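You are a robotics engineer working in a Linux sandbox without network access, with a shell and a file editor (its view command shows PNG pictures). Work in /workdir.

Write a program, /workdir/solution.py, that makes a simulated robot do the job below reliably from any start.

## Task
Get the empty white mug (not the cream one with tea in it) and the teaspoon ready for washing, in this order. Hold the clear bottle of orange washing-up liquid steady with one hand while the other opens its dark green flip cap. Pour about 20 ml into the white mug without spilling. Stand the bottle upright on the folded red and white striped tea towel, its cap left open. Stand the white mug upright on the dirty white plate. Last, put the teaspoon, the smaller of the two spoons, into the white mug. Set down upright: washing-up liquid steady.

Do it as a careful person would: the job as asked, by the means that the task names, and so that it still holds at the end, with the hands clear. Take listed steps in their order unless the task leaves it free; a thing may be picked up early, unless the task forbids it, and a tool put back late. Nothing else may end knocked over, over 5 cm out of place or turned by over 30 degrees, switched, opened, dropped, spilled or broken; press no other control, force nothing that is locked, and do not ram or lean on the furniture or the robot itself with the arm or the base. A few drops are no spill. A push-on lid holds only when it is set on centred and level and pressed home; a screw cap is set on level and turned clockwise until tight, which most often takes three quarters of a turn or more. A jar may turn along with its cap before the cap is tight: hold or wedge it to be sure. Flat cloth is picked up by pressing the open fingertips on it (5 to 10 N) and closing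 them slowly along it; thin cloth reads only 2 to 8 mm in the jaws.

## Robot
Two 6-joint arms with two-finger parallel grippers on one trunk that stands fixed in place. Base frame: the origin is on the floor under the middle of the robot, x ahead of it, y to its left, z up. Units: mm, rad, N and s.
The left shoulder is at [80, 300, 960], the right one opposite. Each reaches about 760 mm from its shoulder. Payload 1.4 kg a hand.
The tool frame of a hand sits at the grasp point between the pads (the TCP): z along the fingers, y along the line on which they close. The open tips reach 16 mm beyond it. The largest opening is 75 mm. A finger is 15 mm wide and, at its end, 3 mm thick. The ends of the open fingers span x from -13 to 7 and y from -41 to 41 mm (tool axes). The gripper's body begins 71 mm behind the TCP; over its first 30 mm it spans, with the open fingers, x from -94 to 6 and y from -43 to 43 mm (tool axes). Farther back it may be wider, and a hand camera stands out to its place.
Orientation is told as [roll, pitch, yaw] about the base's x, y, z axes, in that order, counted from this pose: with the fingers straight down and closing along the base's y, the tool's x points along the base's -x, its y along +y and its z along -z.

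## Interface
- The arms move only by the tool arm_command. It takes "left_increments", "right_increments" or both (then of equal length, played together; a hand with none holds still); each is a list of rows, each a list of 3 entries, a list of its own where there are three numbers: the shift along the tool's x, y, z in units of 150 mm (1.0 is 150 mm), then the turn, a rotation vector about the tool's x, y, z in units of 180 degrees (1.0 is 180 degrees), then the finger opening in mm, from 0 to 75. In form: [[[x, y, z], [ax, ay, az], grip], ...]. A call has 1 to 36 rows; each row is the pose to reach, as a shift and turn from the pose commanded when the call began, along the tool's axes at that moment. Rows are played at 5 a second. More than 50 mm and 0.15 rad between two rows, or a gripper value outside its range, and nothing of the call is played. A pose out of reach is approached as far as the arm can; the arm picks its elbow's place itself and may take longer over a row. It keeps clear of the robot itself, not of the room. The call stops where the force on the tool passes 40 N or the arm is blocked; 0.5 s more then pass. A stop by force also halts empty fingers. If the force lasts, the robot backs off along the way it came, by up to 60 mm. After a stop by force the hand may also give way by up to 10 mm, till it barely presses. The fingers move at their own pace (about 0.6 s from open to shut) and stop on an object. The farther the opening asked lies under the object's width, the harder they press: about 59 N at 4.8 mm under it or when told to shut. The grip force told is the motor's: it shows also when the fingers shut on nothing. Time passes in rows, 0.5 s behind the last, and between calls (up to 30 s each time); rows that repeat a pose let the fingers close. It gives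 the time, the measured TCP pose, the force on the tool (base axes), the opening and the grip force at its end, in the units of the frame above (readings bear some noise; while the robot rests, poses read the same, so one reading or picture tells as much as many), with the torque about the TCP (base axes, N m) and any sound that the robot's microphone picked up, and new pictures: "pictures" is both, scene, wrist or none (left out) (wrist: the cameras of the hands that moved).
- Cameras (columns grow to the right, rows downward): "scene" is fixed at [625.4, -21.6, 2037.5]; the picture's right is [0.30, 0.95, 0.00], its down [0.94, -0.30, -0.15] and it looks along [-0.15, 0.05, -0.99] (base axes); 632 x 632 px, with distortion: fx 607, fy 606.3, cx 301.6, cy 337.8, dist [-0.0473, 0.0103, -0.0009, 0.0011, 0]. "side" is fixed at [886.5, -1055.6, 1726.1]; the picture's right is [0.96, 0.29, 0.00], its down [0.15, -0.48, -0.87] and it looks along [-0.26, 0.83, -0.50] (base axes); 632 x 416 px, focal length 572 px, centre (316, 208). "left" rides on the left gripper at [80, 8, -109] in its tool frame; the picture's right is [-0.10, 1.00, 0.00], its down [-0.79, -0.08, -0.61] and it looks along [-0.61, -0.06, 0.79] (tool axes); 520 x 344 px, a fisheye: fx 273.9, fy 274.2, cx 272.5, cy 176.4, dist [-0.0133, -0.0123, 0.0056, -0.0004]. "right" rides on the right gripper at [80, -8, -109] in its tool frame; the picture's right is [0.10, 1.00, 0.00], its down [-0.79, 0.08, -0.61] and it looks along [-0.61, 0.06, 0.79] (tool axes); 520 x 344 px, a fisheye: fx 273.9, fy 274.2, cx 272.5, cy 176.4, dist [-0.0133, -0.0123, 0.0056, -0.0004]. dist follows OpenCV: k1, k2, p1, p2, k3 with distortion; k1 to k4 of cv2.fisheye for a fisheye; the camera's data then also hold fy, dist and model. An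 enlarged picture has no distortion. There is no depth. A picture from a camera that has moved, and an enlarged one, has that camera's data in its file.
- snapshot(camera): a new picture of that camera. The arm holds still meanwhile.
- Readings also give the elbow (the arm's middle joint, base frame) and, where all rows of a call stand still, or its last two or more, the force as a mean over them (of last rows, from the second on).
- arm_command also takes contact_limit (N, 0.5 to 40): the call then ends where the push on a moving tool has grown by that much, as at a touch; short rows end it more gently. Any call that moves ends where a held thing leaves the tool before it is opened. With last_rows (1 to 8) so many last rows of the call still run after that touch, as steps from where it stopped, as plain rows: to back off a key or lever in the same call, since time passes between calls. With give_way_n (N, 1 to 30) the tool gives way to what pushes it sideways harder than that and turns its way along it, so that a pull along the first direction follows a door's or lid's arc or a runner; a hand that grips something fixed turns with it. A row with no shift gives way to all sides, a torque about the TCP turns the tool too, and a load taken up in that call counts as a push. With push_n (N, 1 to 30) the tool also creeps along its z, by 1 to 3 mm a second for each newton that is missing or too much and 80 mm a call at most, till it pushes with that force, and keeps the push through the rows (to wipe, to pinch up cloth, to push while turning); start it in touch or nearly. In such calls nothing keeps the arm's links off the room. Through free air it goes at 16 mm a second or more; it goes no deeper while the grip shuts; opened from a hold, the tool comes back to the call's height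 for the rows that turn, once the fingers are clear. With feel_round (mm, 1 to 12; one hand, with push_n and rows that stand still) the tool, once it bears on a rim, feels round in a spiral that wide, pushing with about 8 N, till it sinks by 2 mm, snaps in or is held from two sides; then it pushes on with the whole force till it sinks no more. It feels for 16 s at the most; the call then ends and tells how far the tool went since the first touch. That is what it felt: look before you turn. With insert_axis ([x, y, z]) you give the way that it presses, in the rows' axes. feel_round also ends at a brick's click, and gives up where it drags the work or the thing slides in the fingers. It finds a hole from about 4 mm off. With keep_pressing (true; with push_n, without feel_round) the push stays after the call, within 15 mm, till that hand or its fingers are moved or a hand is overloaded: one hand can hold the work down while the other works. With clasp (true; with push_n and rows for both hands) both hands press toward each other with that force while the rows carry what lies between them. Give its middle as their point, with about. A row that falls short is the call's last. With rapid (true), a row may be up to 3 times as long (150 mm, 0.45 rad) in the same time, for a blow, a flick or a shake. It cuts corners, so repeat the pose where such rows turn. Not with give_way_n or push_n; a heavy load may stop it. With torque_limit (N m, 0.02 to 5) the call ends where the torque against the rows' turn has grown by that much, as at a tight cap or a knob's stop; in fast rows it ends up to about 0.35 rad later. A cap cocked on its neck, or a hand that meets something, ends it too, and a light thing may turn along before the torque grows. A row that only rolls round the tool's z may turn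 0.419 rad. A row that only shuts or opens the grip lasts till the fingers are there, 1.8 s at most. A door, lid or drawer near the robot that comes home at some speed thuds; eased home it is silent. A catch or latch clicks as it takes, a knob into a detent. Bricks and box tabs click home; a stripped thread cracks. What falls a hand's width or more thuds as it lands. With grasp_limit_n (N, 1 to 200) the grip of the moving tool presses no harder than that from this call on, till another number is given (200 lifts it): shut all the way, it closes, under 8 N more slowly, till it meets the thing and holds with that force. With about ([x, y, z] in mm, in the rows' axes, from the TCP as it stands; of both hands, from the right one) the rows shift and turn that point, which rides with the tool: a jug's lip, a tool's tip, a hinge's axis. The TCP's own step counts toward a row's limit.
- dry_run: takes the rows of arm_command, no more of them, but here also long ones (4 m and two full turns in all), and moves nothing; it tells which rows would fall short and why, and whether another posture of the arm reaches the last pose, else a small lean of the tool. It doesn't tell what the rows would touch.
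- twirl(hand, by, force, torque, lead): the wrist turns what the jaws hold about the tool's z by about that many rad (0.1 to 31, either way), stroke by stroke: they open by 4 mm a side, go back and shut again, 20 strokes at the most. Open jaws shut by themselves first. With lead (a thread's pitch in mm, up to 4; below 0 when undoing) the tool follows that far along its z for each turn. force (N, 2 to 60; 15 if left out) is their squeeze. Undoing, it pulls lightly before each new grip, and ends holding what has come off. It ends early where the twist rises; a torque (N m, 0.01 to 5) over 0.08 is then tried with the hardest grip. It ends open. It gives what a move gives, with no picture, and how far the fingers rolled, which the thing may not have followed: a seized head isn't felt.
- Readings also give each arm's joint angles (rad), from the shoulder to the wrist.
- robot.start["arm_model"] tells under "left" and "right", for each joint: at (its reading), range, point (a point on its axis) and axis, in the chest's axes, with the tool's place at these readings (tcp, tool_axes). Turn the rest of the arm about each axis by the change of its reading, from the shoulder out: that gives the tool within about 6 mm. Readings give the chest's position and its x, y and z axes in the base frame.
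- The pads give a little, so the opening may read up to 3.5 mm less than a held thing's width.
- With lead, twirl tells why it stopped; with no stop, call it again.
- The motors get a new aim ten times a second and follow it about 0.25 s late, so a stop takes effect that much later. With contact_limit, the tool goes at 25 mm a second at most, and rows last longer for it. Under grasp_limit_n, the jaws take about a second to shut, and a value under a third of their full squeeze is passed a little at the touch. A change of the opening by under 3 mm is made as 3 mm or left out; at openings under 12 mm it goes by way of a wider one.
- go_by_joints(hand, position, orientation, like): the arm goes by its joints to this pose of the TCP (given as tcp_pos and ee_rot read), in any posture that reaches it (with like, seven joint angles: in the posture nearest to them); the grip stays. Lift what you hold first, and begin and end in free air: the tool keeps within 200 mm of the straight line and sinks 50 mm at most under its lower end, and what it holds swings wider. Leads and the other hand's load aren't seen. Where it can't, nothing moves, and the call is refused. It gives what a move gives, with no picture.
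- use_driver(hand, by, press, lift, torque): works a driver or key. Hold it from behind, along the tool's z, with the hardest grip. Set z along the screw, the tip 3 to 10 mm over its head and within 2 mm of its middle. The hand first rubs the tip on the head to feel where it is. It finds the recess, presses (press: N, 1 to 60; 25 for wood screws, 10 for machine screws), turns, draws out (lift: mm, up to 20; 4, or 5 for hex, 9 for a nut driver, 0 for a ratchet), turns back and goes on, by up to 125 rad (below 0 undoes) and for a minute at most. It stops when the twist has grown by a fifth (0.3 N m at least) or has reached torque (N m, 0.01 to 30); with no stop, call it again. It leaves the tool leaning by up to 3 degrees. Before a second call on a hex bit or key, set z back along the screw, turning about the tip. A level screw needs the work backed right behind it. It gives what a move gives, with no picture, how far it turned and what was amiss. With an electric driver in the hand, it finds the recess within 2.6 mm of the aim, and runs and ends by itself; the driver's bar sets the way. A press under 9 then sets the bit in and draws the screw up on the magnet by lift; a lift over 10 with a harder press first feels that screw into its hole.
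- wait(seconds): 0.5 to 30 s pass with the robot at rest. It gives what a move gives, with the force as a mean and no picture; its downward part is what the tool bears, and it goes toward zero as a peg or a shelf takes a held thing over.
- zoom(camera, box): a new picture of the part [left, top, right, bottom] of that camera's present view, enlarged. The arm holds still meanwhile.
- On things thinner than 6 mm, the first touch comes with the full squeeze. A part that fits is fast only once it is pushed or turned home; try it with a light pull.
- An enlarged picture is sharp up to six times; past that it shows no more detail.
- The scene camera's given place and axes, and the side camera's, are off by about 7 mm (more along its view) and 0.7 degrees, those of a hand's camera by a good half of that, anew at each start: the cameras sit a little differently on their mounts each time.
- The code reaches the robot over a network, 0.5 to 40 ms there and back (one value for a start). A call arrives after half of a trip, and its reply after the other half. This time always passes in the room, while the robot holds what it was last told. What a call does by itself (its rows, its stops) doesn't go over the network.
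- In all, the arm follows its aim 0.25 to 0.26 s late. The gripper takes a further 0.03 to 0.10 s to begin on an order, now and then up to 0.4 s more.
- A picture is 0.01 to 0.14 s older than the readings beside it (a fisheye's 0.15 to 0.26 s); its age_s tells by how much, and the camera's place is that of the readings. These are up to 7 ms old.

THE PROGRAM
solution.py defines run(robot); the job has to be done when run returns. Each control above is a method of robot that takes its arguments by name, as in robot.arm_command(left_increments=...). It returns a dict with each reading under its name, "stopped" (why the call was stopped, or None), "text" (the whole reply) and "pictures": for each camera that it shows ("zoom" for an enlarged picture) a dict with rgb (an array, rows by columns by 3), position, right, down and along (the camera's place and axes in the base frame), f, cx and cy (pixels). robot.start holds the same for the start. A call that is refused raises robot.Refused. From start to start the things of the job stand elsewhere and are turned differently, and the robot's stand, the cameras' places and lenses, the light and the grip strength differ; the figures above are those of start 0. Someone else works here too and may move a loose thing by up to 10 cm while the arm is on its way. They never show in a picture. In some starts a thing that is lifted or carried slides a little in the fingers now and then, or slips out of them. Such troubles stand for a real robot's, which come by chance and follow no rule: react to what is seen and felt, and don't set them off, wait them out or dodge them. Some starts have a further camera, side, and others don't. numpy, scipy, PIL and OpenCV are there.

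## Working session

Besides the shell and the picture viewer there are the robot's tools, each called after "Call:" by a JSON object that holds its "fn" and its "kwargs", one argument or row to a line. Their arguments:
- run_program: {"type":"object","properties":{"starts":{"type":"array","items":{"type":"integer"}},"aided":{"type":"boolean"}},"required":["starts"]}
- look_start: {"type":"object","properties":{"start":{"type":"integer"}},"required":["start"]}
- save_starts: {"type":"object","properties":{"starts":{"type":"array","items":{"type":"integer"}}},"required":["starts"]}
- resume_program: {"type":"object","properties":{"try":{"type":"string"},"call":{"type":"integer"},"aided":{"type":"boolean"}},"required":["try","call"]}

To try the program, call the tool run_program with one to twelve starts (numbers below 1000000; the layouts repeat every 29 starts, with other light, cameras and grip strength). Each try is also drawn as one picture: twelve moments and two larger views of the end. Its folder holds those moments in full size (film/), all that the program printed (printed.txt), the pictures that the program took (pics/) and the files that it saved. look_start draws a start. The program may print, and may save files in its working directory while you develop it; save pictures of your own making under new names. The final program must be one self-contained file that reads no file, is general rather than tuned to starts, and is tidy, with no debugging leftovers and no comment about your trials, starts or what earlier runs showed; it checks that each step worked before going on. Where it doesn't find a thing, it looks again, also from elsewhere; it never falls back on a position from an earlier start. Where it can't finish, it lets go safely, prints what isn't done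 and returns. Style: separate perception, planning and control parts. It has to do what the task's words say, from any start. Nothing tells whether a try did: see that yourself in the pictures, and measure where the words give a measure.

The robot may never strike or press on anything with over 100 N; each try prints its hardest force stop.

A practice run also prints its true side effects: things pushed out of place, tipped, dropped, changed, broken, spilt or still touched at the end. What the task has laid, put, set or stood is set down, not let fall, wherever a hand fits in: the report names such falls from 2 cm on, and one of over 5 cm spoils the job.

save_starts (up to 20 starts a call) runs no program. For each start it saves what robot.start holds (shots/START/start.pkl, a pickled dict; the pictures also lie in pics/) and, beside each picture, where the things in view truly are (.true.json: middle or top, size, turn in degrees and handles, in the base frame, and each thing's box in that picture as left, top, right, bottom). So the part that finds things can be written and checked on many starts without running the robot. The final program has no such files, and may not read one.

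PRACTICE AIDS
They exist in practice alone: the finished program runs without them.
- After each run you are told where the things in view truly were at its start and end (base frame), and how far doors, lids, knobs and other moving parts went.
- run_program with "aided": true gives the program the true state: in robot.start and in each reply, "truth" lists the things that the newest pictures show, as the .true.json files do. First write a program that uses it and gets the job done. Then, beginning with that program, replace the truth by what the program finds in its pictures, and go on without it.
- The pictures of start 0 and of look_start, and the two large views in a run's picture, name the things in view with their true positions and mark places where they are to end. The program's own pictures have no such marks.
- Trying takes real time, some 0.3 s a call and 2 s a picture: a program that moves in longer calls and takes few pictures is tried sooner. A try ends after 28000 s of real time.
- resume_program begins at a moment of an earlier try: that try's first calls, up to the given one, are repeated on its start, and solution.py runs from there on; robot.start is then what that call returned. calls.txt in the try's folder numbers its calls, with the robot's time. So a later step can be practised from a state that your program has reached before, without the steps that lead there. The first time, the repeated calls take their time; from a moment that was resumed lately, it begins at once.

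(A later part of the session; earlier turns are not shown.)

Call:
{"fn": "run_program", "kwargs": {
  "starts": [14],
  "aided": true
}}

```text
start 14: the program ran to its end; ended at 238 s after 148 calls; force stops 0; side effects: none; picture: runs/027_start14/film.png
truly, at the start (base frame, mm): washing-up liquid bottle middle [520.0, -44.0, 1007.0], turned -134.0 degrees; flip lid middle [519.0, -43.0, 1118.0], turned to -0.0 degrees (shut 0.0, open 150.0); mug middle [485.0, 294.0, 947.0], turned -163.0 degrees; folded tea towel middle [777.0, -106.0, 908.0], turned -33.0 degrees; side plate middle [530.0, -220.0, 910.0], turned -90.0 degrees; teaspoon middle [467.0, -366.0, 907.0], turned 173.0 degrees; cutlery drawer middle [609.0, 50.0, 754.0], slid to 0.0 (shut 0.0, open 400.0); food cupboard door middle [424.0, -451.0, 503.0], turned to 0.0 degrees (shut 0.0, open 100.0)
truly, at the end (base frame, mm): washing-up liquid bottle middle [770.0, -108.0, 1023.0], turned -169.0 degrees; flip lid middle [776.0, -136.0, 1135.0], turned to 150.0 degrees (shut 0.0, open 150.0); mug middle [527.0, -218.0, 954.0], turned -123.0 degrees; folded tea towel middle [781.0, -105.0, 908.0], turned -33.0 degrees; side plate middle [530.0, -220.0, 910.0], turned -90.0 degrees; teaspoon middle [467.0, -370.0, 907.0], turned 172.0 degrees; mug middle [740.0, -470.0, 947.0], turned -125.0 degrees; mug middle [780.0, -310.0, 947.0], turned -70.0 degrees; tumbler middle [600.0, -670.0, 946.0], turned -90.0 degrees; kettle switch middle [903.0, -425.0, 938.0], turned to 0.0 degrees (shut 0.0, open 14.0); dish brush middle [730.0, -700.0, 920.0], turned -82.0 degrees
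truly, parts that move: flip lid turns from 0 (shut) to 150 (open) degrees: -0 at the start, -0 to 150 on the way, 150 at the end; cutlery drawer slides from 0 (shut) to 400 (open) mm: 0 at the start, 0 to 0 on the way, 0 at the end; food cupboard door turns from 0 (shut) to 100 (open) degrees: 0 at the start, 0 to 0 on the way, 0 at the end; utensil drawer slides from 0 (shut) to 400 (open) mm: 0 at the start, 0 to 0 on the way, 0 at the end; kettle lid turns from 0 (shut) to 82 (open) degrees: -0 at the start, -0 to -0 on the way, -0 at the end; kettle switch turns from 0 (shut) to 14 (open) degrees: 0 at the start, 0 to 0 on the way, 0 at the end
[6.4 4.8 5. ] chi 2
[45 64s] sight left cap 0.52 [-0.3  0.4 -1.8] [ 0.4 -0.4 -1.1] sd [5.1 4.9 3.4] chi 0
[50 68s] sight left cap 0.47 [ 0.5 -1.6  1.6] [ 0.7 -1.4  0.1] sd [4.4 4.6 3.2] chi 1
[55 73s] shut 28.8
[62 92s] note bottle (437,66,899,-101) 0.63 lid 145 bottle@[ 438   60 1007] y-102.0 t0
[63 95s] lifted bottle w 3.3 z 928.0 gap 45.6
[66 102s] watch 0.42 [-2.  -4.9  1.5] [-0.8  0.2  2.3]
[75 123s] set bottle (764,-103,916,-164) miss [7.8 2.6 7.4]
[80 131s] note bottle (770,-100,915,-168) 0.57 lid 145 bottle@[ 770 -108 1023] y-169.0 t0
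[81 131s] note mug (502,305,900,-162) 0.91  mug@[485 294 947] y-163.0 t0
[82 131s] note spoon (466,-358,899,172) 0.64  spoon@[ 467 -366  907] y173.0 t0
[86 145s] sight left mug 0.91 [0.6 5.2 0.8] [ 0.8 -0.3 -1.8] sd [6.7 5.9 3.2] chi 1
[89 147s] sight left mug 0.79 [-1.7  3.   1.6] [-0.   0.2 -0.2] sd [4.6 4.5 3.2] chi 1
[95 154s] shut 6.2
[95 154s] gripped left mug y-31 p49 gap 6.2 miss [-1.9  1.  -0.8]
[96 156s] lifted mug w 2.7 z 934.0 gap 6.2
[101 165s] set mug (494,14,900,-152) miss [ 2.6 -0.1  2.5]
[107 173s] note bottle (770,-100,915,-169) 0.57 lid 145 bottle@[ 770 -108 1023] y-169.0 t0
[109 173s] note mug (507,13,900,-137) 0.89  mug@[494  -5 947] y-138.0 t0
[110 173s] note spoon (467,-359,900,174) 0.64  spoon@[ 467 -366  907] y173.0 t0
[114 188s] sight right mug 0.91 [1.1 2.4 6.3] [ 0.4 -0.8  0.5] sd [5.6 5.2 4.2] chi 2
[117 191s] sight right mug 0.90 [ 0.5 -0.5  1.7] [ 0.  -0.6  0.7] sd [4.6 4.7 3.8] chi 0
[122 197s] shut 6.5
[122 197s] gripped right mug y52 p49 gap 6.5 miss [-0.8 -1.9  0.4]
[126 203s] lifted mug w 2.1 z 934.0 gap 6.5
[129 209s] set mug (530,-211,906,-136) miss [ 0.4 -0.   2.1]
[134 216s] note bottle (770,-100,915,-168) 0.57 lid 145 bottle@[ 770 -108 1023] y-169.0 t0
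[136 216s] note mug (537,-195,905,-123) 0.86  mug@[ 527 -218  954] y-123.0 t0
[137 216s] note spoon (466,-358,900,172) 0.66  spoon@[ 467 -366  907] y173.0 t0
[141 229s] sight right spoon 0.62 [ 0.  -2.5 -0.1] [-0.1  0.1  0.1] sd [5.9 5.3 3. ] chi 0
[144 232s] sight right spoon 0.72 [ 5.9 -0.6 -2.3] [ 0.2 -0.1  0.8] sd [4.8 4.4 3.4] chi 1
[147 236s] shut 7.8
[147 236s] gripped right spoon y-7 p77 gap 7.8 miss [-1.2 -1.2  3.7]
[148 238s] TROUBLE the right arm stopped: stopped in row 6 (right hand): the held thing left the tool; the commanded pose is now the measured one
Looking again, as the right arm stopped: stopped in row 6 (right hand): the held thing left the tool; the commanded pose is now the measured one.
[148 238s] cpu 44
```

```bash
cd /workdir; ls; ls src dev runs | head -100; cat mk.sh; wc -l src/*
```

```text
dev
mk.sh
pics
pics.py
runs
sheet.py
shots
solution.py
src
start0
view
dev:
c1.py
c2.py
e1.py
e2.py
e3.py
e4.py
e5.py
e6.py
e7.py
e8.py
handview.py
harness.py
layouts.py
lib0.py
looks.py
show.py
t_cl.py
t_geo.py
t_map.py
t_mug.py
t_plan.py
t_scene.py

runs:
002_start0
003_start0
004_start0
005_start14
006_start14
007_start14
008_start14
009_start14
009_start16
010_start14
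011_start14
012_start14
013_start14
014_start14
015_start14
016_start14
017_start14
018_start14
019_start14
020_start14
021_start0
022_start0
023_start0
023_start1
023_start2
023_start3
023_start4
023_start5
023_start6
023_start7
023_start8
023_start9
024_start10
024_start11
024_start12
024_start13
024_start14
024_start15
024_start16
024_start17
024_start18
024_start19
025_start0
025_start14
025_start4
025_start9
026_start0
026_start14
026_start16
026_start4
026_start9
027_start14

src:
10_head.py
20_perception.py
30_planning.py
40_control.py
50_job.py
#!/bin/bash
# mk.sh [dev files...]: builds solution.py
cd /workdir; cat src/10_head.py src/20_perception.py src/30_planning.py src/40_control.py src/50_job.py > solution.py
for f in "$@"; do cat dev/$f.py >> solution.py; done; python3 -c "import ast;ast.parse(open('solution.py').read())"
  188 src/10_head.py
  605 src/20_perception.py
  371 src/30_planning.py
  142 src/40_control.py
  226 src/50_job.py
 1532 total
```

```bash
cd /workdir; cat src/10_head.py src/20_perception.py
```

```text
"""Get the white mug and the teaspoon ready for washing.

The file has five parts: geometry, perception, planning, control and the job itself.
Lengths are in mm, angles in rad and forces in N. A pose is a 4x4 matrix in the base frame as the
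scene camera measures it; each arm's model is shifted into that frame by what its hand camera sees.
"""
from dataclasses import dataclass, field, replace
from functools import cached_property
from itertools import product

import cv2
import numpy as np
from scipy import ndimage
from scipy.sparse.csgraph import dijkstra
from scipy.spatial.transform import Rotation

# ======================================================================================
# Geometry: the things, poses and the arms' kinematics
# ======================================================================================

rad = np.radians
UP = np.array([0.0, 0.0, 1.0])
WORKTOP = 900.0

# A thing's frame has its origin where it stands. Its x runs along the bottle's wide side (the
# cap's tab is toward -y, the hinge toward +y), toward the mug's handle or toward the spoon's bowl.
BOTTLE_SECTIONS = ((41.4, 22.4, 4.0), (41.4, 22.4, 162.5), (37.0, 20.3, 178.0))
BOTTLE_THICKNESS = 44.6
FLANGE_RADIUS, COLLAR_RADIUS, COLLAR_FOOT, COLLAR_TOP = 18.2, 15.3, 194.5, 213.5
LID_RADIUS, LID_TOP, HINGE_OFFSET = 12.5, 222.2, 14.0
TAB_REACH, TAB_HALF_WIDTH = 15.8, 6.3
MUG_RADIUS, MUG_BORE, MUG_HEIGHT, MUG_FLOOR = 39.4, 36.1, 95.0, 6.0
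PLATE_RADIUS, PLATE_RIM, PLATE_WELL = 100.0, 19.0, 6.0
TOWEL_SIDE, TOWEL_HEIGHT = 160.0, 16.0
SPOON_LENGTH = 140.0
SUPPORT_HEIGHT = {"towel": TOWEL_HEIGHT, "plate": PLATE_WELL}
PARKED = np.array([0.0, -0.7, 1.9, 0.75, np.pi / 2, 0.0])


class Trouble(Exception):
    """A step did not go as planned."""


def shift(x=0.0, y=0.0, z=0.0):
    """Translations; the arguments broadcast."""
    x, y, z = np.broadcast_arrays(x, y, z)
    pose = np.zeros(x.shape + (4, 4)) + np.eye(4)
    pose[..., 0, 3], pose[..., 1, 3], pose[..., 2, 3] = x, y, z
    return pose


def turn(axis, angle):
    """Rotations about the axis "x", "y" or "z"."""
    i, j = {"x": (1, 2), "y": (2, 0), "z": (0, 1)}[axis]
    pose = np.zeros(np.shape(angle) + (4, 4)) + np.eye(4)
    pose[..., i, i] = pose[..., j, j] = np.cos(angle)
    pose[..., j, i], pose[..., i, j] = np.sin(angle), -np.sin(angle)
    return pose


def standing(x, y, yaw=0.0, z=WORKTOP):
    return shift(x, y, z) @ turn("z", yaw)


def pointing(yaw, pitch):
    """Orientation of a hand whose fingers point toward yaw and downward by pitch."""
    return turn("z", yaw) @ turn("y", np.pi / 2 + np.asarray(pitch))


def inverse(pose):
    return np.linalg.inv(pose)


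def place_of(pose):
    return pose[..., :3, 3]


def yaw_of(pose):
    return np.arctan2(pose[..., 1, 0], pose[..., 0, 0])


def transform(pose, points):
    """Points of a pose's frame in the outer frame."""
    points = np.asarray(points, float)
    if points.ndim == 1:
        return pose[..., :3, :3] @ points + pose[..., :3, 3]
    return points @ np.swapaxes(pose[..., :3, :3], -1, -2) + pose[..., None, :3, 3]


def wrap(angle):
    return (angle + np.pi) % (2 * np.pi) - np.pi


def length(vectors):
    return np.linalg.norm(vectors, axis=-1)


def rotation_vector(pose):
    return Rotation.from_matrix(pose[..., :3, :3]).as_rotvec()


def nudged(pose, centre, twists):
    """A pose after a shift and a turn about a centre, both in the outer frame's axes: [..., 6]."""
    moves = shift(*np.moveaxis(centre + twists[..., :3], -1, 0))
    moves[..., :3, :3] = Rotation.from_rotvec(twists[..., 3:]).as_matrix()
    return moves @ shift(*-centre) @ pose


def straight(start, end):
    """Closely spaced poses on the straight way from one pose to another."""
    spin = rotation_vector(inverse(start) @ end)
    step = place_of(end) - place_of(start)
    share = np.linspace(0, 1, 2 + int(max(length(step) / 8, length(spin) / 0.05)))[:, None]
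    poses = shift(*(place_of(start) + share * step).T)
    poses[:, :3, :3] = start[:3, :3] @ Rotation.from_rotvec(share * spin).as_matrix()
    return poses


def through(*poses):
    return np.concatenate([straight(a, b) for a, b in zip(poses, poses[1:])])


class Kinematics:
    """One arm: a swivel, three parallel bends, a sideways tilt of the wrist and a roll."""

    LIMITS = np.array([[-2.583, -1.536, 0.035, -1.536, 0.035, -2.059],
                       [3.019, 2.059, 3.054, 1.536, 3.107, 2.059]])
    SHOULDER, UPPER_ARM, FOREARM, FOREARM_KINK, WRIST = 20.0, 264.0, 252.24, 0.2402, 73.9
    TOOL = shift(43.8, 0.0, 166.4)
    LEAST_ELBOW_BEND, MOST_WRIST_TILT = 0.22, rad(76)

    def __init__(self, side, chest):
        self.side = side
        self.sign = -1 if side == "left" else 1
        self.mount = np.asarray(chest, float) + [60.0, -300.0 * self.sign, 0.0]
        self.offset, self.zero = np.zeros(3), np.zeros(6)

    @property
    def origin(self):
        return self.mount + self.offset

    def frames(self, joints):
        """The frame behind each joint, and last the tool's."""
        swivel, shoulder, elbow, bend, tilt, roll = np.moveaxis(joints + self.zero, -1, 0)
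        links = [turn("z", self.sign * swivel),
                 shift(self.SHOULDER) @ turn("y", shoulder),
                 shift(z=self.UPPER_ARM) @ turn("y", elbow - self.FOREARM_KINK),
                 shift(z=self.FOREARM) @ turn("y", bend + self.FOREARM_KINK),
                 shift(z=self.WRIST) @ turn("x", self.sign * (tilt - np.pi / 2)),
                 turn("z", self.sign * roll),
                 self.TOOL]
        frames = [shift(*self.origin)]
        for link in links:
            frames.append(frames[-1] @ link)
        return frames[1:]

    def pose(self, joints):
        return self.frames(joints)[-1]

    def solve(self, pose):
        """Joint angles for tool poses, and their slack to the nearest limit (below 0: out of reach)."""
        wrist = place_of(pose @ inverse(self.TOOL)) - self.origin
        swivel = np.arctan2(wrist[..., 1], wrist[..., 0])
        local = turn("z", -swivel) @ pose
        tilt = -np.arcsin(np.clip(local[..., 1, 2], -1, 1))
        roll = np.arctan2(local[..., 1, 0], local[..., 1, 1])
        slope = np.arctan2(local[..., 0, 2], local[..., 2, 2]) % (2 * np.pi)
        out = length(wrist[..., :2]) - self.SHOULDER - self.WRIST * np.sin(slope)
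        rise = wrist[..., 2] - self.WRIST * np.cos(slope)
        upper, fore = self.UPPER_ARM, self.FOREARM
        elbow = np.arccos(np.clip((out ** 2 + rise ** 2 - upper ** 2 - fore ** 2) / (2 * upper * fore), -1, 1))
        shoulder = np.arctan2(out, rise) - np.arctan2(fore * np.sin(elbow), upper + fore * np.cos(elbow))
        joints = np.stack([self.sign * swivel, shoulder, elbow + self.FOREARM_KINK,
                           slope - shoulder - elbow - self.FOREARM_KINK,
                           np.pi / 2 + self.sign * tilt, self.sign * roll], -1) - self.zero
        slack = np.minimum(joints - self.LIMITS[0], self.LIMITS[1] - joints).min(-1)
        return joints, np.minimum.reduce([slack, elbow - self.LEAST_ELBOW_BEND, self.MOST_WRIST_TILT - abs(tilt)])

    def jacobian(self, joints, point):
        """How a point that rides with the tool moves and turns with each joint: [..., joint, 6]."""
        frames = self.frames(joints)
        point = transform(frames[-1], point)
        signs = [self.sign, 1, 1, 1, self.sign, self.sign]
        axes = [sign * frame[..., :3, column] for frame, column, sign in zip(frames, (2, 1, 1, 1, 0, 2), signs)]
        return np.stack([np.concatenate([np.cross(axis, point - place_of(frame)), axis], -1)
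                         for frame, axis in zip(frames, axes)], -2)


# ======================================================================================
# Perception: finding the things in pictures
# ======================================================================================

CELL, OUTLINE_ERROR = 2.0, 0.35
GRID = np.stack(np.meshgrid(np.arange(-200, 1000, CELL), np.arange(-950, 950, CELL), indexing="ij"), -1)


def camera_pose(picture):
    pose = shift(*picture["position"])
    pose[:3, :3] = np.transpose([picture["right"], picture["down"], picture["along"]])
    return pose


def look_up(image, pixels, border=cv2.BORDER_REPLICATE):
    """Interpolated values of an image at pixels [..., (column, row)]."""
    count = pixels.size // 2
    maps = np.zeros((count // 1024 + 1, 1024, 2), np.float32)
    maps.reshape(-1, 2)[:count] = pixels.reshape(-1, 2)
    values = cv2.remap(image, maps, None, cv2.INTER_LINEAR, borderMode=border)
    return values.reshape(-1, *image.shape[2:])[:count].reshape(pixels.shape[:-1] + image.shape[2:])


def blur(image, sigma):
    return cv2.GaussianBlur(np.asarray(image, np.float32), (0, 0), sigma)


def gradients(image):
    return [cv2.Sobel(image, cv2.CV_32F, *order) / 8 for order in ((1, 0), (0, 1))]


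def disc(radius):
    return cv2.getStructuringElement(cv2.MORPH_ELLIPSE, (2 * int(radius / CELL) + 1,) * 2)


def brightness(colour):
    return colour.mean(-1)


def tealness(colour):
    return colour[..., 1] - colour[..., 0] - abs(colour[..., 1] - colour[..., 2])


def redness(colour):
    return colour[..., 0] - colour[..., 1:].max(-1)


def warmth(colour):
    return colour[..., 0] - colour[..., 2]


def middle_of(outline, pose):
    return transform(pose, outline.mean((0, 1)))


def spread(sideways, upward=0.0, yaw=0.0, tilt=0.0):
    """The covariance of a twist."""
    return np.diag(np.maximum([sideways, sideways, upward, tilt, tilt, yaw], 1e-6) ** 2)


@dataclass
class Sighting:
    """A thing's pose as fitted, and the twist about centre that led there from the pose expected."""
    pose: np.ndarray
    score: float
    centre: np.ndarray = None
    twist: np.ndarray = None
    information: np.ndarray = None
    lid: float = None


class View:
    """A picture, in logarithmic colours, with the camera that took it."""

    def __init__(self, picture, camera=None):
        self.picture = picture
        self.camera = camera_pose(picture) if camera is None else camera
        self.colour = np.log(picture["rgb"].astype(np.float32) + 12)
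        self.size = np.array(self.colour.shape[1::-1])
        self.softened = {}

    def project(self, points):
        x, y, z = np.moveaxis((points - place_of(self.camera)) @ self.camera[:3, :3], -1, 0)
        model, k = self.picture.get("model"), self.picture.get("dist")
        if model == "fisheye":
            off_axis = np.hypot(x, y) + 1e-9
            angle = np.arctan2(off_axis, z)
            gain = angle * np.polyval([*k[::-1], 1], angle ** 2) / off_axis
            x, y = x * gain, y * gain
        else:
            x, y = x / np.maximum(z, 1), y / np.maximum(z, 1)
            if k is not None:
                square = np.minimum(x * x + y * y, 2)
                gain = 1 + k[0] * square + k[1] * square ** 2 + 2 * k[2] * y + 2 * k[3] * x
                x, y = x * gain + k[3] * square, y * gain + k[2] * square
        return np.stack([self.picture["cx"] + self.picture["f"] * x,
                         self.picture["cy"] + self.picture.get("fy", self.picture["f"]) * y], -1)

    def scale(self, point):
        """Pixels per mm at a point."""
        return self.picture["f"] / length(point - place_of(self.camera))

    def shows(self, points):
        pixels = self.project(points)
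        return ((pixels > 1) & (pixels < self.size - 2)).all(-1)

    def colours(self, points):
        return look_up(self.colour, self.project(points))

    def box(self, point, radius):
        """The part of the picture to enlarge for a look at a point's surroundings."""
        half = np.clip(radius * self.scale(point), self.size[0] / 12, self.size[1] / 2 - 1)
        centre = np.clip(self.project(point), half, self.size - half)
        return [int(value) for value in (*(centre - half), *(centre + half))]

    @cached_property
    def edges(self):
        """Each pixel's edge direction as a doubled angle, of length up to one."""
        across, down = gradients(blur(self.colour, 1.0))
        field = np.dstack([(down ** 2 - across ** 2).sum(-1), -2 * (across * down).sum(-1)])
        return field / ((across ** 2 + down ** 2).sum(-1, keepdims=True) + 0.035 ** 2)

    def agreement(self, outline, poses, tolerance=1.0):
        """How well an outline [n, 2, 3] lies on the picture's edges (up to one) at each of the poses."""
        if tolerance not in self.softened:
            self.softened[tolerance] = blur(self.edges, tolerance)
        start, end = (self.project(transform(poses, outline[:, i])) for i in (0, 1))
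        edges = look_up(self.softened[tolerance], (start + end) / 2, cv2.BORDER_CONSTANT)
        dx, dy = np.moveaxis(end - start, -1, 0)
        alike = (edges[..., 0] * (dx * dx - dy * dy) + edges[..., 1] * 2 * dx * dy) / (dx * dx + dy * dy + 1e-6)
        return alike.mean(-1)

    def fit(self, outline, pose, covariance):
        """Shift and turn a thing, whose twist has this covariance, till its outline lies on the edges."""
        random, draws, reach = np.random.default_rng(0), np.zeros((1, 6)), 1.4
        root, centre = np.linalg.cholesky(covariance).T, middle_of(outline, pose)
        tolerance = self.scale(centre) * np.sqrt(covariance.diagonal().max()) / 4
        for count, shrink in [(4000, 0.4)] + [(500, 0.66)] * 10:
            draws = np.vstack([draws, random.choice(draws, count) + random.normal(0, reach, (count, 6))])
            merits = self.agreement(outline, nudged(pose, centre, draws @ root), max(tolerance, 1.0))
            draws = draws[np.argsort(0.003 * (draws ** 2).sum(-1) - merits)[:25]]
            reach, tolerance = reach * shrink, tolerance * 0.7
        found = nudged(pose, centre, draws[0] @ root)
        return Sighting(found, float(self.agreement(outline, found)), centre, draws[0] @ root,
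                        self.information(outline, found))

    def information(self, outline, pose):
        """The inverse covariance of a twist that was fitted with this outline."""
        ends = self.project(transform(pose, outline.reshape(-1, 3))).reshape(-1, 2, 2)
        normals = (ends[:, 1] - ends[:, 0])[:, ::-1] * [1, -1]
        middles, centre, steps = outline.mean(1), middle_of(outline, pose), np.array([1, 1, 1, 0.01, 0.01, 0.01])
        moves = self.project(transform(nudged(pose, centre, np.diag(steps)), middles)) - ends.mean(1)
        rates = (moves * normals).sum(-1) / (length(normals) + 1e-9)
        rates /= steps[:, None] * self.scale(centre) * OUTLINE_ERROR
        return rates @ rates.T / len(outline)


# --- Outlines: short strokes along the edges that a thing shows, in its own frame


def ring(radius, height, count=48):
    angles = np.linspace(0, 2 * np.pi, count, endpoint=False)
    return np.stack([radius * np.cos(angles), radius * np.sin(angles), np.full(count, float(height))], -1)


def bottle_body():
    oval = np.sign(ring(1, 1)) * abs(ring(1, 1)) ** 0.8
    return np.vstack([oval * section for section in BOTTLE_SECTIONS])


def strokes(corners, count, closed=True, drawn=np.asarray):
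< truncated lines 360-506 >
...US - 9, PLATE_RIM - 3))), 0)
    band = np.vstack([ring(MUG_RADIUS + 1, 0)[[*range(48), 0]], ring(MUG_BORE - 2, 0)[[0, *range(47, -1, -1)]]])
    scores, _ = match_map(brightness(view.colours(grid_points(MUG_HEIGHT))), [stencil(band)])
    ranked = []
    for cell in peaks(scores, 8):
        mug = view.fit(strokes(ring(MUG_RADIUS, MUG_HEIGHT), 48), standing(*GRID[cell]), spread(3))
        rim = np.median(view.colours(transform(mug.pose, ring(MUG_RADIUS - 2, MUG_HEIGHT))), 0) - white
        ranked.append((mug.pose, mug.score - 3 * abs(warmth(rim)) + 2 * min(brightness(rim) + 0.1, 0)))
    return max(ranked, key=lambda entry: entry[1])[0]


def find_worktop(view):
    """Each cell's distance beyond the front edge: the line where the warm floor gives way to the cool stone."""
    seen = view.shows(grid_points(0))
    slope = np.stack(gradients(blur(warmth(view.colours(grid_points(0))), 2))[::-1], -1)[seen]
    fall, places = -slope / (length(slope)[:, None] + 0.01), GRID[seen]
    strong = length(fall) > 0.3
    lines = []
    for normal in ring(1, 0, 720)[np.r_[-160:160], :2]:
        votes = np.bincount((places[strong] @ normal / 4).clip(0).astype(int), fall[strong] @ normal)[40:160]
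        lines.append((votes.max(), *normal, 4 * (np.argmax(votes) + 40.5)))
    _, x, y, distance = max(lines)
    return GRID @ [x, y] - distance


def covered(view, points):
    """The cells that a convex body hides or covers in the picture."""
    eye = place_of(view.camera)
    shadow = eye + (points - eye) * (eye[2] - WORKTOP) / (eye[2] - points[:, 2:])
    corners = cv2.convexHull(np.int32(cells(shadow)))
    return cv2.fillConvexPoly(np.zeros(GRID.shape[:2], np.uint8), corners, 1)


def find_clutter(view, searched):
    """The searched cells that other things take up. Marks too small to be things are left out."""
    across, down = gradients(blur(view.colours(grid_points(0)), 0.8))
    steepness = np.sqrt((across ** 2 + down ** 2).sum(-1))
    grain = cv2.medianBlur(np.uint8(steepness.clip(0, 0.04) * 5000), 45) / 5000
    edges = np.uint8((steepness > np.maximum(3.6 * grain, 0.06)) & searched)
    labels, _ = ndimage.label(cv2.morphologyEx(edges, cv2.MORPH_CLOSE, disc(4)))
    spans = [max(side.stop - side.start for side in box) * CELL for box in ndimage.find_objects(labels)]
    return ndimage.binary_fill_holes(np.array([0, *spans])[labels] > 72)


def spot_spoons(view, searched):
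    """The likeliest places of the teaspoon, best first. Longer cutlery runs on beyond the shape's ends."""
    colour = view.colours(grid_points(8))
    contrast = colour - cv2.medianBlur(np.uint8(colour * 45), 35) / np.float32(45)
    feature = np.minimum(abs(brightness(contrast)) + 2 * abs(warmth(contrast)), 0.45)
    yaws = np.arange(0, 2 * np.pi, rad(4))
    scores, best = match_map(feature, [stencil(spoon_corners(), yaw) for yaw in yaws])
    beyond = np.array([(x, y, 0) for x in range(76, 100, 2) for y in range(-14, 15, 2)])
    ranked = []
    for cell in peaks(scores * searched, 6):
        spoon = standing(*GRID[cell], yaws[best[cell]])
        ends = look_up(feature * searched, cells(transform(spoon @ turn("z", np.array([0, np.pi])), beyond)))
        profiles = ends.reshape(2, 12, 15).mean(1)
        running_on = (profiles[:, 3:-3].max(1) - profiles.min(1)).max()
        ranked.append((spoon, scores[cell] - running_on))
    return [spoon for spoon, _ in sorted(ranked, key=lambda entry: -entry[1])]


# --- Close looks


def measure_bottle(view, guess):
    """The bottle's pose and its lid's angle."""
    guess = view.fit(cap_outline(view, guess), guess, spread(14)).pose
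    sightings = []
    for lid in rad([0, 45, 85, 115, 145]):
        turned = guess @ turn("z", rad(np.arange(0, 360, 4)))
        best = max(turned, key=lambda pose: view.agreement(bottle_outline(view, pose, lid), pose, 2.0))
        for pose in best @ turn("z", np.array([0, np.pi] if lid == 0 else [0])):
            sightings.append(replace(view.fit(bottle_outline(view, pose, lid), pose, spread(1, yaw=0.05)), lid=lid))
    return max(sightings, key=lambda sighting: sighting.score)


def measure_mug(view, guess):
    mug = view.fit(rim_outline(), guess, spread(5))
    turned = mug.pose @ turn("z", np.arange(0, 2 * np.pi, rad(3)))
    sides = np.vstack([strokes([(44, y, 82), (56, y, 84), (68, y, 78)], 8, closed=False) for y in (-6.5, 6.5)])
    top, left, right = (brightness(view.colours(transform(turned, sides[:8, 0] * [1, y, 1]))) for y in (0, -2, 2))
    standing_out = np.minimum(top - left, 0.4).mean(-1) + np.minimum(top - right, 0.4).mean(-1)
    return Sighting(turned[np.argmax(view.agreement(sides, turned, 2.0) + standing_out)], mug.score)


def measure_spoon(view, guess):
    return view.fit(strokes(spoon_corners(), 130), guess, spread(5, yaw=0.06))


# How a thing is measured in an enlarged picture, and the height which that picture is centred on.
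CLOSE_LOOKS = {"bottle": (measure_bottle, 150), "mug": (measure_mug, 70), "spoon": (measure_spoon, 0)}


def outline_of(part, view, pose):
    """What a hand's camera finds a thing, or the bottle's shut cap, by."""
    outline = {"bottle": lambda: np.vstack([flank_outline(view, pose), collar_side_outline(view, pose)[::2]]),
               "cap": lambda: np.vstack([collar_side_outline(view, pose), lid_side_outline(view, pose)]),
               "mug": rim_outline, "plate": plate_outline, "spoon": lambda: strokes(spoon_corners(), 130)}[part]()
    return outline[view.shows(transform(pose, outline[:, 0]))]


def shadow_of(view, balls):
    """The cells that these balls (x, y, z, radius) hide from the camera."""
    eye, shadow = place_of(view.camera), np.zeros(GRID.shape[:2], np.uint8)
    for *centre, radius in balls[balls[:, 2] < eye[2] - 100]:
        gain = (eye[2] - WORKTOP) / (eye[2] - centre[2])
        cv2.circle(shadow, np.int32(cells(eye + (centre - eye) * gain)), int((radius + 22) * gain / CELL), 1, -1)
    return shadow


def hulls_of(name, pose):
    """Points whose convex hull holds a thing."""
    points = {"bottle": np.vstack([bottle_body(), ring(32, LID_TOP)]),
              "mug": np.vstack([ring(MUG_RADIUS, 0), ring(MUG_RADIUS, MUG_HEIGHT), [(80, 0, 20), (80, 0, 85)]]),
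              "plate": ring(PLATE_RADIUS, PLATE_RIM),
              "towel": transform(turn("z", np.pi / 4), ring(116, TOWEL_HEIGHT, 4)),
              "spoon": spoon_corners()}[name]
    return transform(pose, points)


# --- What the robot knows of the room


@dataclass
class Scene:
    """The job's things, and for each cell its distance to other things and to the bare worktop's border."""
    poses: dict = field(default_factory=dict)
    lid_angle: float = 0.0
    clutter: np.ndarray = None
    bare: np.ndarray = None

    def distance(self, name, other):
        return length(place_of(self.poses[name] - self.poses[other])[:2])

    def supported(self, pose):
        """The pose, upright, at the height of what lies under it."""
        heights = [height for name, height in SUPPORT_HEIGHT.items()
                   if length(place_of(pose - self.poses[name])[:2]) < 75]
        return standing(*place_of(pose)[:2], yaw_of(pose), WORKTOP + max(heights, default=0))


class Calibration:
    """A Kalman filter for the scene camera's offset and for the zeros of both arms' joints."""

    OFFSET, ZEROS = np.array([20.0, 20.0]), np.array([0.015, 0.02, 0.02, 0.045, 0.045, 0.045])
    THING = spread(3.0, 1.0, 0.03, 0.005)
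    DRIFT, GATE = 0.2, 45.0

    def __init__(self, models):
        self.models = models
        self.covariance = np.diag(np.concatenate([self.OFFSET, self.ZEROS, self.ZEROS]) ** 2)

    def slots(self, model):
        return 2 + 6 * self.models.index(model) + np.arange(6)

    def loosen(self, model, share=1.0):
        """The zeros change a little with the arm's posture."""
        self.covariance[self.slots(model), self.slots(model)] += (share * self.DRIFT * self.ZEROS) ** 2

    def effects(self, model, joints, point):
        """How each unknown shifts and turns a point that rides with the hand."""
        effects = np.eye(6, 14) * [[1], [1], [0], [0], [0], [0]]
        effects[:, self.slots(model)] = model.jacobian(joints, transform(inverse(model.pose(joints)), point)).T
        return effects

    def doubt(self, model, joints, point):
        """The covariance of the twist by which a thing at that point may seem to be off."""
        effects = self.effects(model, joints, point)
        return effects @ self.covariance @ effects.T + self.THING

    def learn(self, model, joints, sighting, held=False):
        """Take in a sighting of a standing thing by the hand's camera, or of a held one by the scene camera.
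        Gives the twist by which the thing itself is taken to be off, or None for a sighting that cannot be."""
        effects = self.effects(model, joints, sighting.centre) * (1 if held else -1)
        expected = effects @ self.covariance @ effects.T + self.THING
        weights = np.linalg.solve(np.eye(6) + sighting.information @ expected, sighting.information)
        if sighting.twist @ weights @ sighting.twist > self.GATE:
            return None
        gain = self.covariance @ effects.T @ weights
        change = gain @ sighting.twist
        self.covariance -= gain @ effects @ self.covariance
        for each in self.models:
            each.offset = each.offset + [*change[:2], 0]
            each.zero = each.zero + change[self.slots(each)]
        return self.THING @ weights @ sighting.twist


class Eyes:
    """Takes the pictures and keeps the scene and the calibration up to date."""

    LEAST_SCORE = {"plate": 0.4, "towel": 0.6, "bottle": 0.38, "mug": 0.4, "spoon": 0.42}

    def __init__(self, link, arms):
        self.link, self.arms = link, arms
        self.scene, self.overview = Scene(), None
        self.calibration = Calibration([arm.model for arm in arms])
        self.lenses = {arm: link.readings["pictures"][arm.side] for arm in arms}
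        self.mounts = {arm: self.find_mount(arm, self.lenses[arm]) for arm in arms}

    @staticmethod
    def find_mount(arm, picture):
        """The hand camera's true pose in the tool's frame, from where it sees the fingers."""
        told = inverse(arm.nominal.pose(arm.joints)) @ camera_pose(picture)
        fingers = View(picture, told).fit(finger_outline(arm.gap), np.eye(4), spread(4, 4, 0.007, 0.007))
        return inverse(fingers.pose) @ told if fingers.score > 0.4 else told

    def picture(self, camera):
        return self.link.call("snapshot", camera=camera)["pictures"][camera]

    def close_up(self, point, radius=100):
        return View(self.link.call("zoom", camera="scene", box=self.overview.box(point, radius))["pictures"]["zoom"])

    def hand_view(self, arm, point=None):
        """What a hand's camera sees once the arm is at rest; enlarged round a point if one is given."""
        self.link.call("wait", seconds=0.5)
        camera = arm.pose @ self.mounts[arm]
        if point is None:
            return View(self.picture(arm.side), camera)
        box = View(self.lenses[arm], camera).box(point, 42)
        return View(self.link.call("zoom", camera=arm.side, box=box)["pictures"]["zoom"], camera)

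    def note(self, name, sighting):
        if sighting.score < self.LEAST_SCORE[name]:
            raise Trouble(f"the {name} is not to be seen")
        self.scene.poses[name] = sighting.pose
        if sighting.lid is not None:
            self.scene.lid_angle = sighting.lid

    def inspect(self, name, guesses=()):
        """Look closely where a thing was last and where else it may be, and note the best sighting."""
        measure, height = CLOSE_LOOKS[name]
        last = [self.scene.poses[name]] if name in self.scene.poses else []
        elsewhere = [self.scene.supported(guess) for guess in guesses
                     if not last or length(place_of(guess - last[0])[:2]) > 6]
        sightings = [measure(self.close_up(transform(guess, height * UP)), guess) for guess in last + elsewhere]
        self.note(name, max(sightings, key=lambda sighting: sighting.score))

    def survey(self, robot_balls, without=()):
        """Find the things, and what else is on the worktop, with the scene camera."""
        scene, view = self.scene, View(self.picture("scene"))
        self.overview = view
        self.note("plate", find_plate(view))
        self.note("towel", find_towel(view))
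        if "bottle" not in without:
            self.inspect("bottle", [spot_cap(view)])
        if "mug" not in without:
            self.inspect("mug", [spot_mug(view, scene.poses["plate"])])
        worktop = find_worktop(view)
        seen = (worktop > 0) & view.shows(grid_points(0)) & (shadow_of(view, robot_balls) == 0)

        def searched(*names):
            taken = np.max([covered(view, hulls_of(name, scene.poses[name])) for name in names], 0)
            return seen & (worktop > 10) & (cv2.dilate(taken, disc(12)) == 0)
        if "spoon" not in without:
            self.inspect("spoon", spot_spoons(view, searched("plate", "towel", "bottle", "mug"))[:1])
        clutter = find_clutter(view, searched(*scene.poses))
        scene.clutter, scene.bare = (np.float32(ndimage.distance_transform_edt(region) * CELL)
                                     for region in (~clutter, seen & ~clutter))

    def watch_pouring(self, arm):
        """Look from above at the mug and at the tilted bottle's cap beside it."""
        bottle = arm.pose @ inverse(arm.grasp)
        view = self.close_up((transform(bottle, COLLAR_TOP * UP) + transform(self.scene.poses["mug"], MUG_HEIGHT * UP)) / 2)
        mug = view.fit(rim_outline(), self.scene.poses["mug"], spread(4))
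        if mug.score < 0.25:
            raise Trouble("the mug is not where it was")
        self.scene.poses["mug"] = mug.pose
        cap = view.fit(np.vstack([cap_outline(view, bottle), lid_outline(view, bottle, self.scene.lid_angle)]), bottle,
                       spread(7, 5, 0.04, 0.04))
        if cap.score < 0.25:
            raise Trouble("the bottle's cap is not where it should be")
        arm.grasp = inverse(shift(*cap.twist[:2]) @ bottle) @ arm.pose

    def sight(self, arm, part):
        """Look at a standing thing with a hand's camera, and bring hand and thing into agreement."""
        name = "bottle" if part == "cap" else part
        pose = self.scene.poses[name]
        view = self.hand_view(arm, transform(pose, 207 * UP) if part == "cap" else None)
        outline = outline_of(part, view, pose)
        self.calibration.loosen(arm.model)
        seen = view.fit(outline, pose, self.calibration.doubt(arm.model, arm.joints, middle_of(outline, pose)))
        error = self.calibration.learn(arm.model, arm.joints, seen) if seen.score > 0.3 else None
        if error is None:
            raise Trouble(f"the {arm.side} hand does not see the {part} where it was")
        self.scene.poses[name] = nudged(pose, seen.centre, error * [1, 1, 1, 0, 0, 1])
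```

```bash
cd /workdir; sed -n 168,322p src/20_perception.py
```

```text
    return np.vstack([oval * section for section in BOTTLE_SECTIONS])


def strokes(corners, count, closed=True, drawn=np.asarray):
    """A chain of corners cut into strokes that are equally long as drawn."""
    corners = np.array([*corners, corners[0]] if closed else corners, float)
    along = np.concatenate([[0], np.cumsum(length(np.diff(drawn(corners), axis=0)))])
    points = np.stack([np.interp(np.linspace(0, along[-1], count + 1), along, axis) for axis in corners.T], -1)
    return np.stack([points[:-1], points[1:]], 1)


def silhouette(view, pose, points, count):
    """The outline of a convex body."""
    def drawn(corners):
        return view.project(transform(pose, corners)).astype(np.float32)
    return strokes(points[cv2.convexHull(drawn(points), returnPoints=False).ravel()], count, drawn=drawn)


def hinged(angle):
    """The lid's motion in the bottle's frame."""
    return shift(0, HINGE_OFFSET, COLLAR_TOP) @ turn("x", -angle) @ shift(0, -HINGE_OFFSET, -COLLAR_TOP)


def lid_outline(view, bottle, angle):
    lid = np.vstack([ring(LID_RADIUS, COLLAR_TOP), ring(LID_RADIUS, LID_TOP - 1.2)])
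    return silhouette(view, bottle, transform(hinged(angle), lid), 24)


def cap_outline(view, bottle):
    """The collar as seen from above."""
    collar = np.vstack([ring(FLANGE_RADIUS, COLLAR_FOOT), ring(COLLAR_RADIUS, COLLAR_TOP)])
    return np.vstack([silhouette(view, bottle, collar, 24), strokes(ring(COLLAR_RADIUS, COLLAR_TOP), 24)])


def bottle_outline(view, bottle, lid_angle):
    tab = [(x * TAB_HALF_WIDTH, y, LID_TOP) for x, y in ((-1, -9), (-1, -TAB_REACH), (1, -TAB_REACH), (1, -9))]
    return np.vstack([silhouette(view, bottle, bottle_body(), 40), cap_outline(view, bottle),
                      lid_outline(view, bottle, lid_angle), strokes(transform(hinged(lid_angle), tab), 32)])


def near_side(view, bottle, radius, height):
    """The half of a ring round the bottle's axis that faces the camera."""
    eye = transform(inverse(bottle), place_of(view.camera))
    return transform(turn("z", np.arctan2(eye[1], eye[0]) - rad(82.5)), ring(radius, height)[:23])


def collar_side_outline(view, bottle):
    foot, top = near_side(view, bottle, COLLAR_RADIUS, 197.8), near_side(view, bottle, 14.5, 213.9)
    return np.vstack([strokes(np.vstack([foot, top[::-1]]), 72), strokes(ring(15.7, 192.7), 30)])


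def lid_side_outline(view, bottle):
    top = near_side(view, bottle, 11.9, 221.6)
    return strokes([top[0] - 4 * UP, *top, top[-1] - 4 * UP], 36, closed=False)


def flank_outline(view, bottle):
    """The two edges of the bottle's body as seen from the side."""
    eye, section = transform(inverse(bottle), place_of(view.camera)), bottle_body()[:48]
    bearings = wrap(np.arctan2(*(section - eye).T[1::-1]) - np.arctan2(-eye[1], -eye[0]))
    return np.vstack([strokes([section[edge] + 6 * UP, section[edge] + 156 * UP], 60, closed=False)
                      for edge in (bearings.argmin(), bearings.argmax())])


def finger_outline(opening):
    corners = np.array([(7.8, 23.3, -53), (7, 7.3, -12.5), (6.5, 3.1, 14.6), (6.5, 0, 14.6), (-3.6, 0, 14.6),
                        (-16.5, 0, 0), (-36.4, 0, -33)])
    edge = strokes(corners + [0, opening / 2, 0], 60, closed=False)
    return np.vstack([edge, edge * [1, -1, 1]])


def plate_outline():
    return strokes(ring(PLATE_RADIUS - 0.5, PLATE_RIM - 1), 96)


def rim_outline():
    return np.vstack([strokes(ring(radius, MUG_HEIGHT - 1.5), 48) for radius in (MUG_RADIUS, MUG_BORE)])


def spoon_corners():
    side = np.array([(-70, 1.5, 2), (-67, 4.4, 2), (-45, 4.4, 4), (-20, 3.6, 8), (8, 2.2, 12), (18, 2.3, 12),
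                     (23, 3.6, 11), (28, 9.6, 10), (36, 13.5, 10), (45, 14.5, 10), (55, 12.8, 10), (64, 8.5, 10),
                     (70, 2.5, 10)])
    return np.vstack([side, side[::-1] * [1, -1, 1]])


# --- The search of the whole worktop


def cells(points):
    """Where points lie in the grid, as (column, row)."""
    return ((points[..., :2] - GRID[0, 0]) / CELL)[..., ::-1]


def grid_points(height):
    return np.dstack([GRID, np.full(GRID.shape[:2], WORKTOP + height)])


def stencil(corners, yaw=0.0):
    """A shape drawn to the grid's scale, weighted by its perimeter."""
    pixels = transform(turn("z", yaw), corners)[:, 1::-1] / CELL
    half = int(length(pixels).max()) + 2
    fine = cv2.fillPoly(np.zeros((8 * half + 4,) * 2, np.float32), [np.int32((pixels + half + 0.5) * 4)], 1.0)
    shape = cv2.resize(fine, (2 * half + 1,) * 2, interpolation=cv2.INTER_AREA)
    return shape / cv2.arcLength(np.float32(pixels), True)


def match_map(feature, stencils, softness=0.05):
    """For each cell, the share of the best stencil's border along which the feature falls outward."""
    across, down = gradients(blur(feature, 0.7))
    size = np.hypot(across, down) + softness
    outflow = -gradients(across / size)[0] - gradients(down / size)[1]
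    scores = np.array([cv2.filter2D(outflow, -1, shape) for shape in stencils])
    return scores.max(0), scores.argmax(0)


def peaks(scores, count):
    """The best cells within the arms' range, at least 30 mm apart."""
    in_range = np.hypot(GRID[..., 0] - 60, abs(GRID[..., 1]) - 300) < 900
    rows, columns = np.nonzero((scores == cv2.dilate(scores, disc(30))) & in_range)
    best = np.argsort(-scores[rows, columns])[:count]
    return list(zip(rows[best], columns[best]))


def find_plate(view):
    scores, _ = match_map(brightness(view.colours(grid_points(PLATE_RIM))), [stencil(ring(PLATE_RADIUS, 0))])
    cell = peaks(scores, 1)[0]
    return Sighting(view.fit(plate_outline(), standing(*GRID[cell]), spread(3)).pose, scores[cell])


def find_towel(view):
    red = np.uint8(redness(view.colours(grid_points(TOWEL_HEIGHT - 3))) > 0.45)
    cloth = cv2.morphologyEx(red, cv2.MORPH_CLOSE, disc(14)).astype(np.float32)
    yaws = np.arange(0, np.pi / 2, rad(5))
    square = transform(turn("z", np.pi / 4), ring(TOWEL_SIDE / np.sqrt(2), 0, 4))
    stencils = [stencil(square, yaw) for yaw in yaws]
    scores, best = match_map(cloth, stencils)
    cover = np.max([cv2.filter2D(cloth, -1, shape / shape.sum()) for shape in stencils], 0)
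    cell = peaks(scores / 4 + cover, 1)[0]
    return Sighting(standing(*GRID[cell], yaws[best[cell]]), cover[cell])


def spot_cap(view):
    teal = tealness(view.colours(grid_points(COLLAR_TOP)))
    scores = cv2.filter2D(teal.clip(0, 0.3), -1, disc(14) / disc(14).sum())
    return standing(*GRID[peaks(scores, 1)[0]])


def spot_mug(view, plate):
    """The rim of a mug's size that is most nearly as white and bright as the plate's."""
    white = np.median(view.colours(transform(plate, ring(PLATE_RADIUS - 9, PLATE_RIM - 3))), 0)
    band = np.vstack([ring(MUG_RADIUS + 1, 0)[[*range(48), 0]], ring(MUG_BORE - 2, 0)[[0, *range(47, -1, -1)]]])
    scores, _ = match_map(brightness(view.colours(grid_points(MUG_HEIGHT))), [stencil(band)])
    ranked = []
    for cell in peaks(scores, 8):
```

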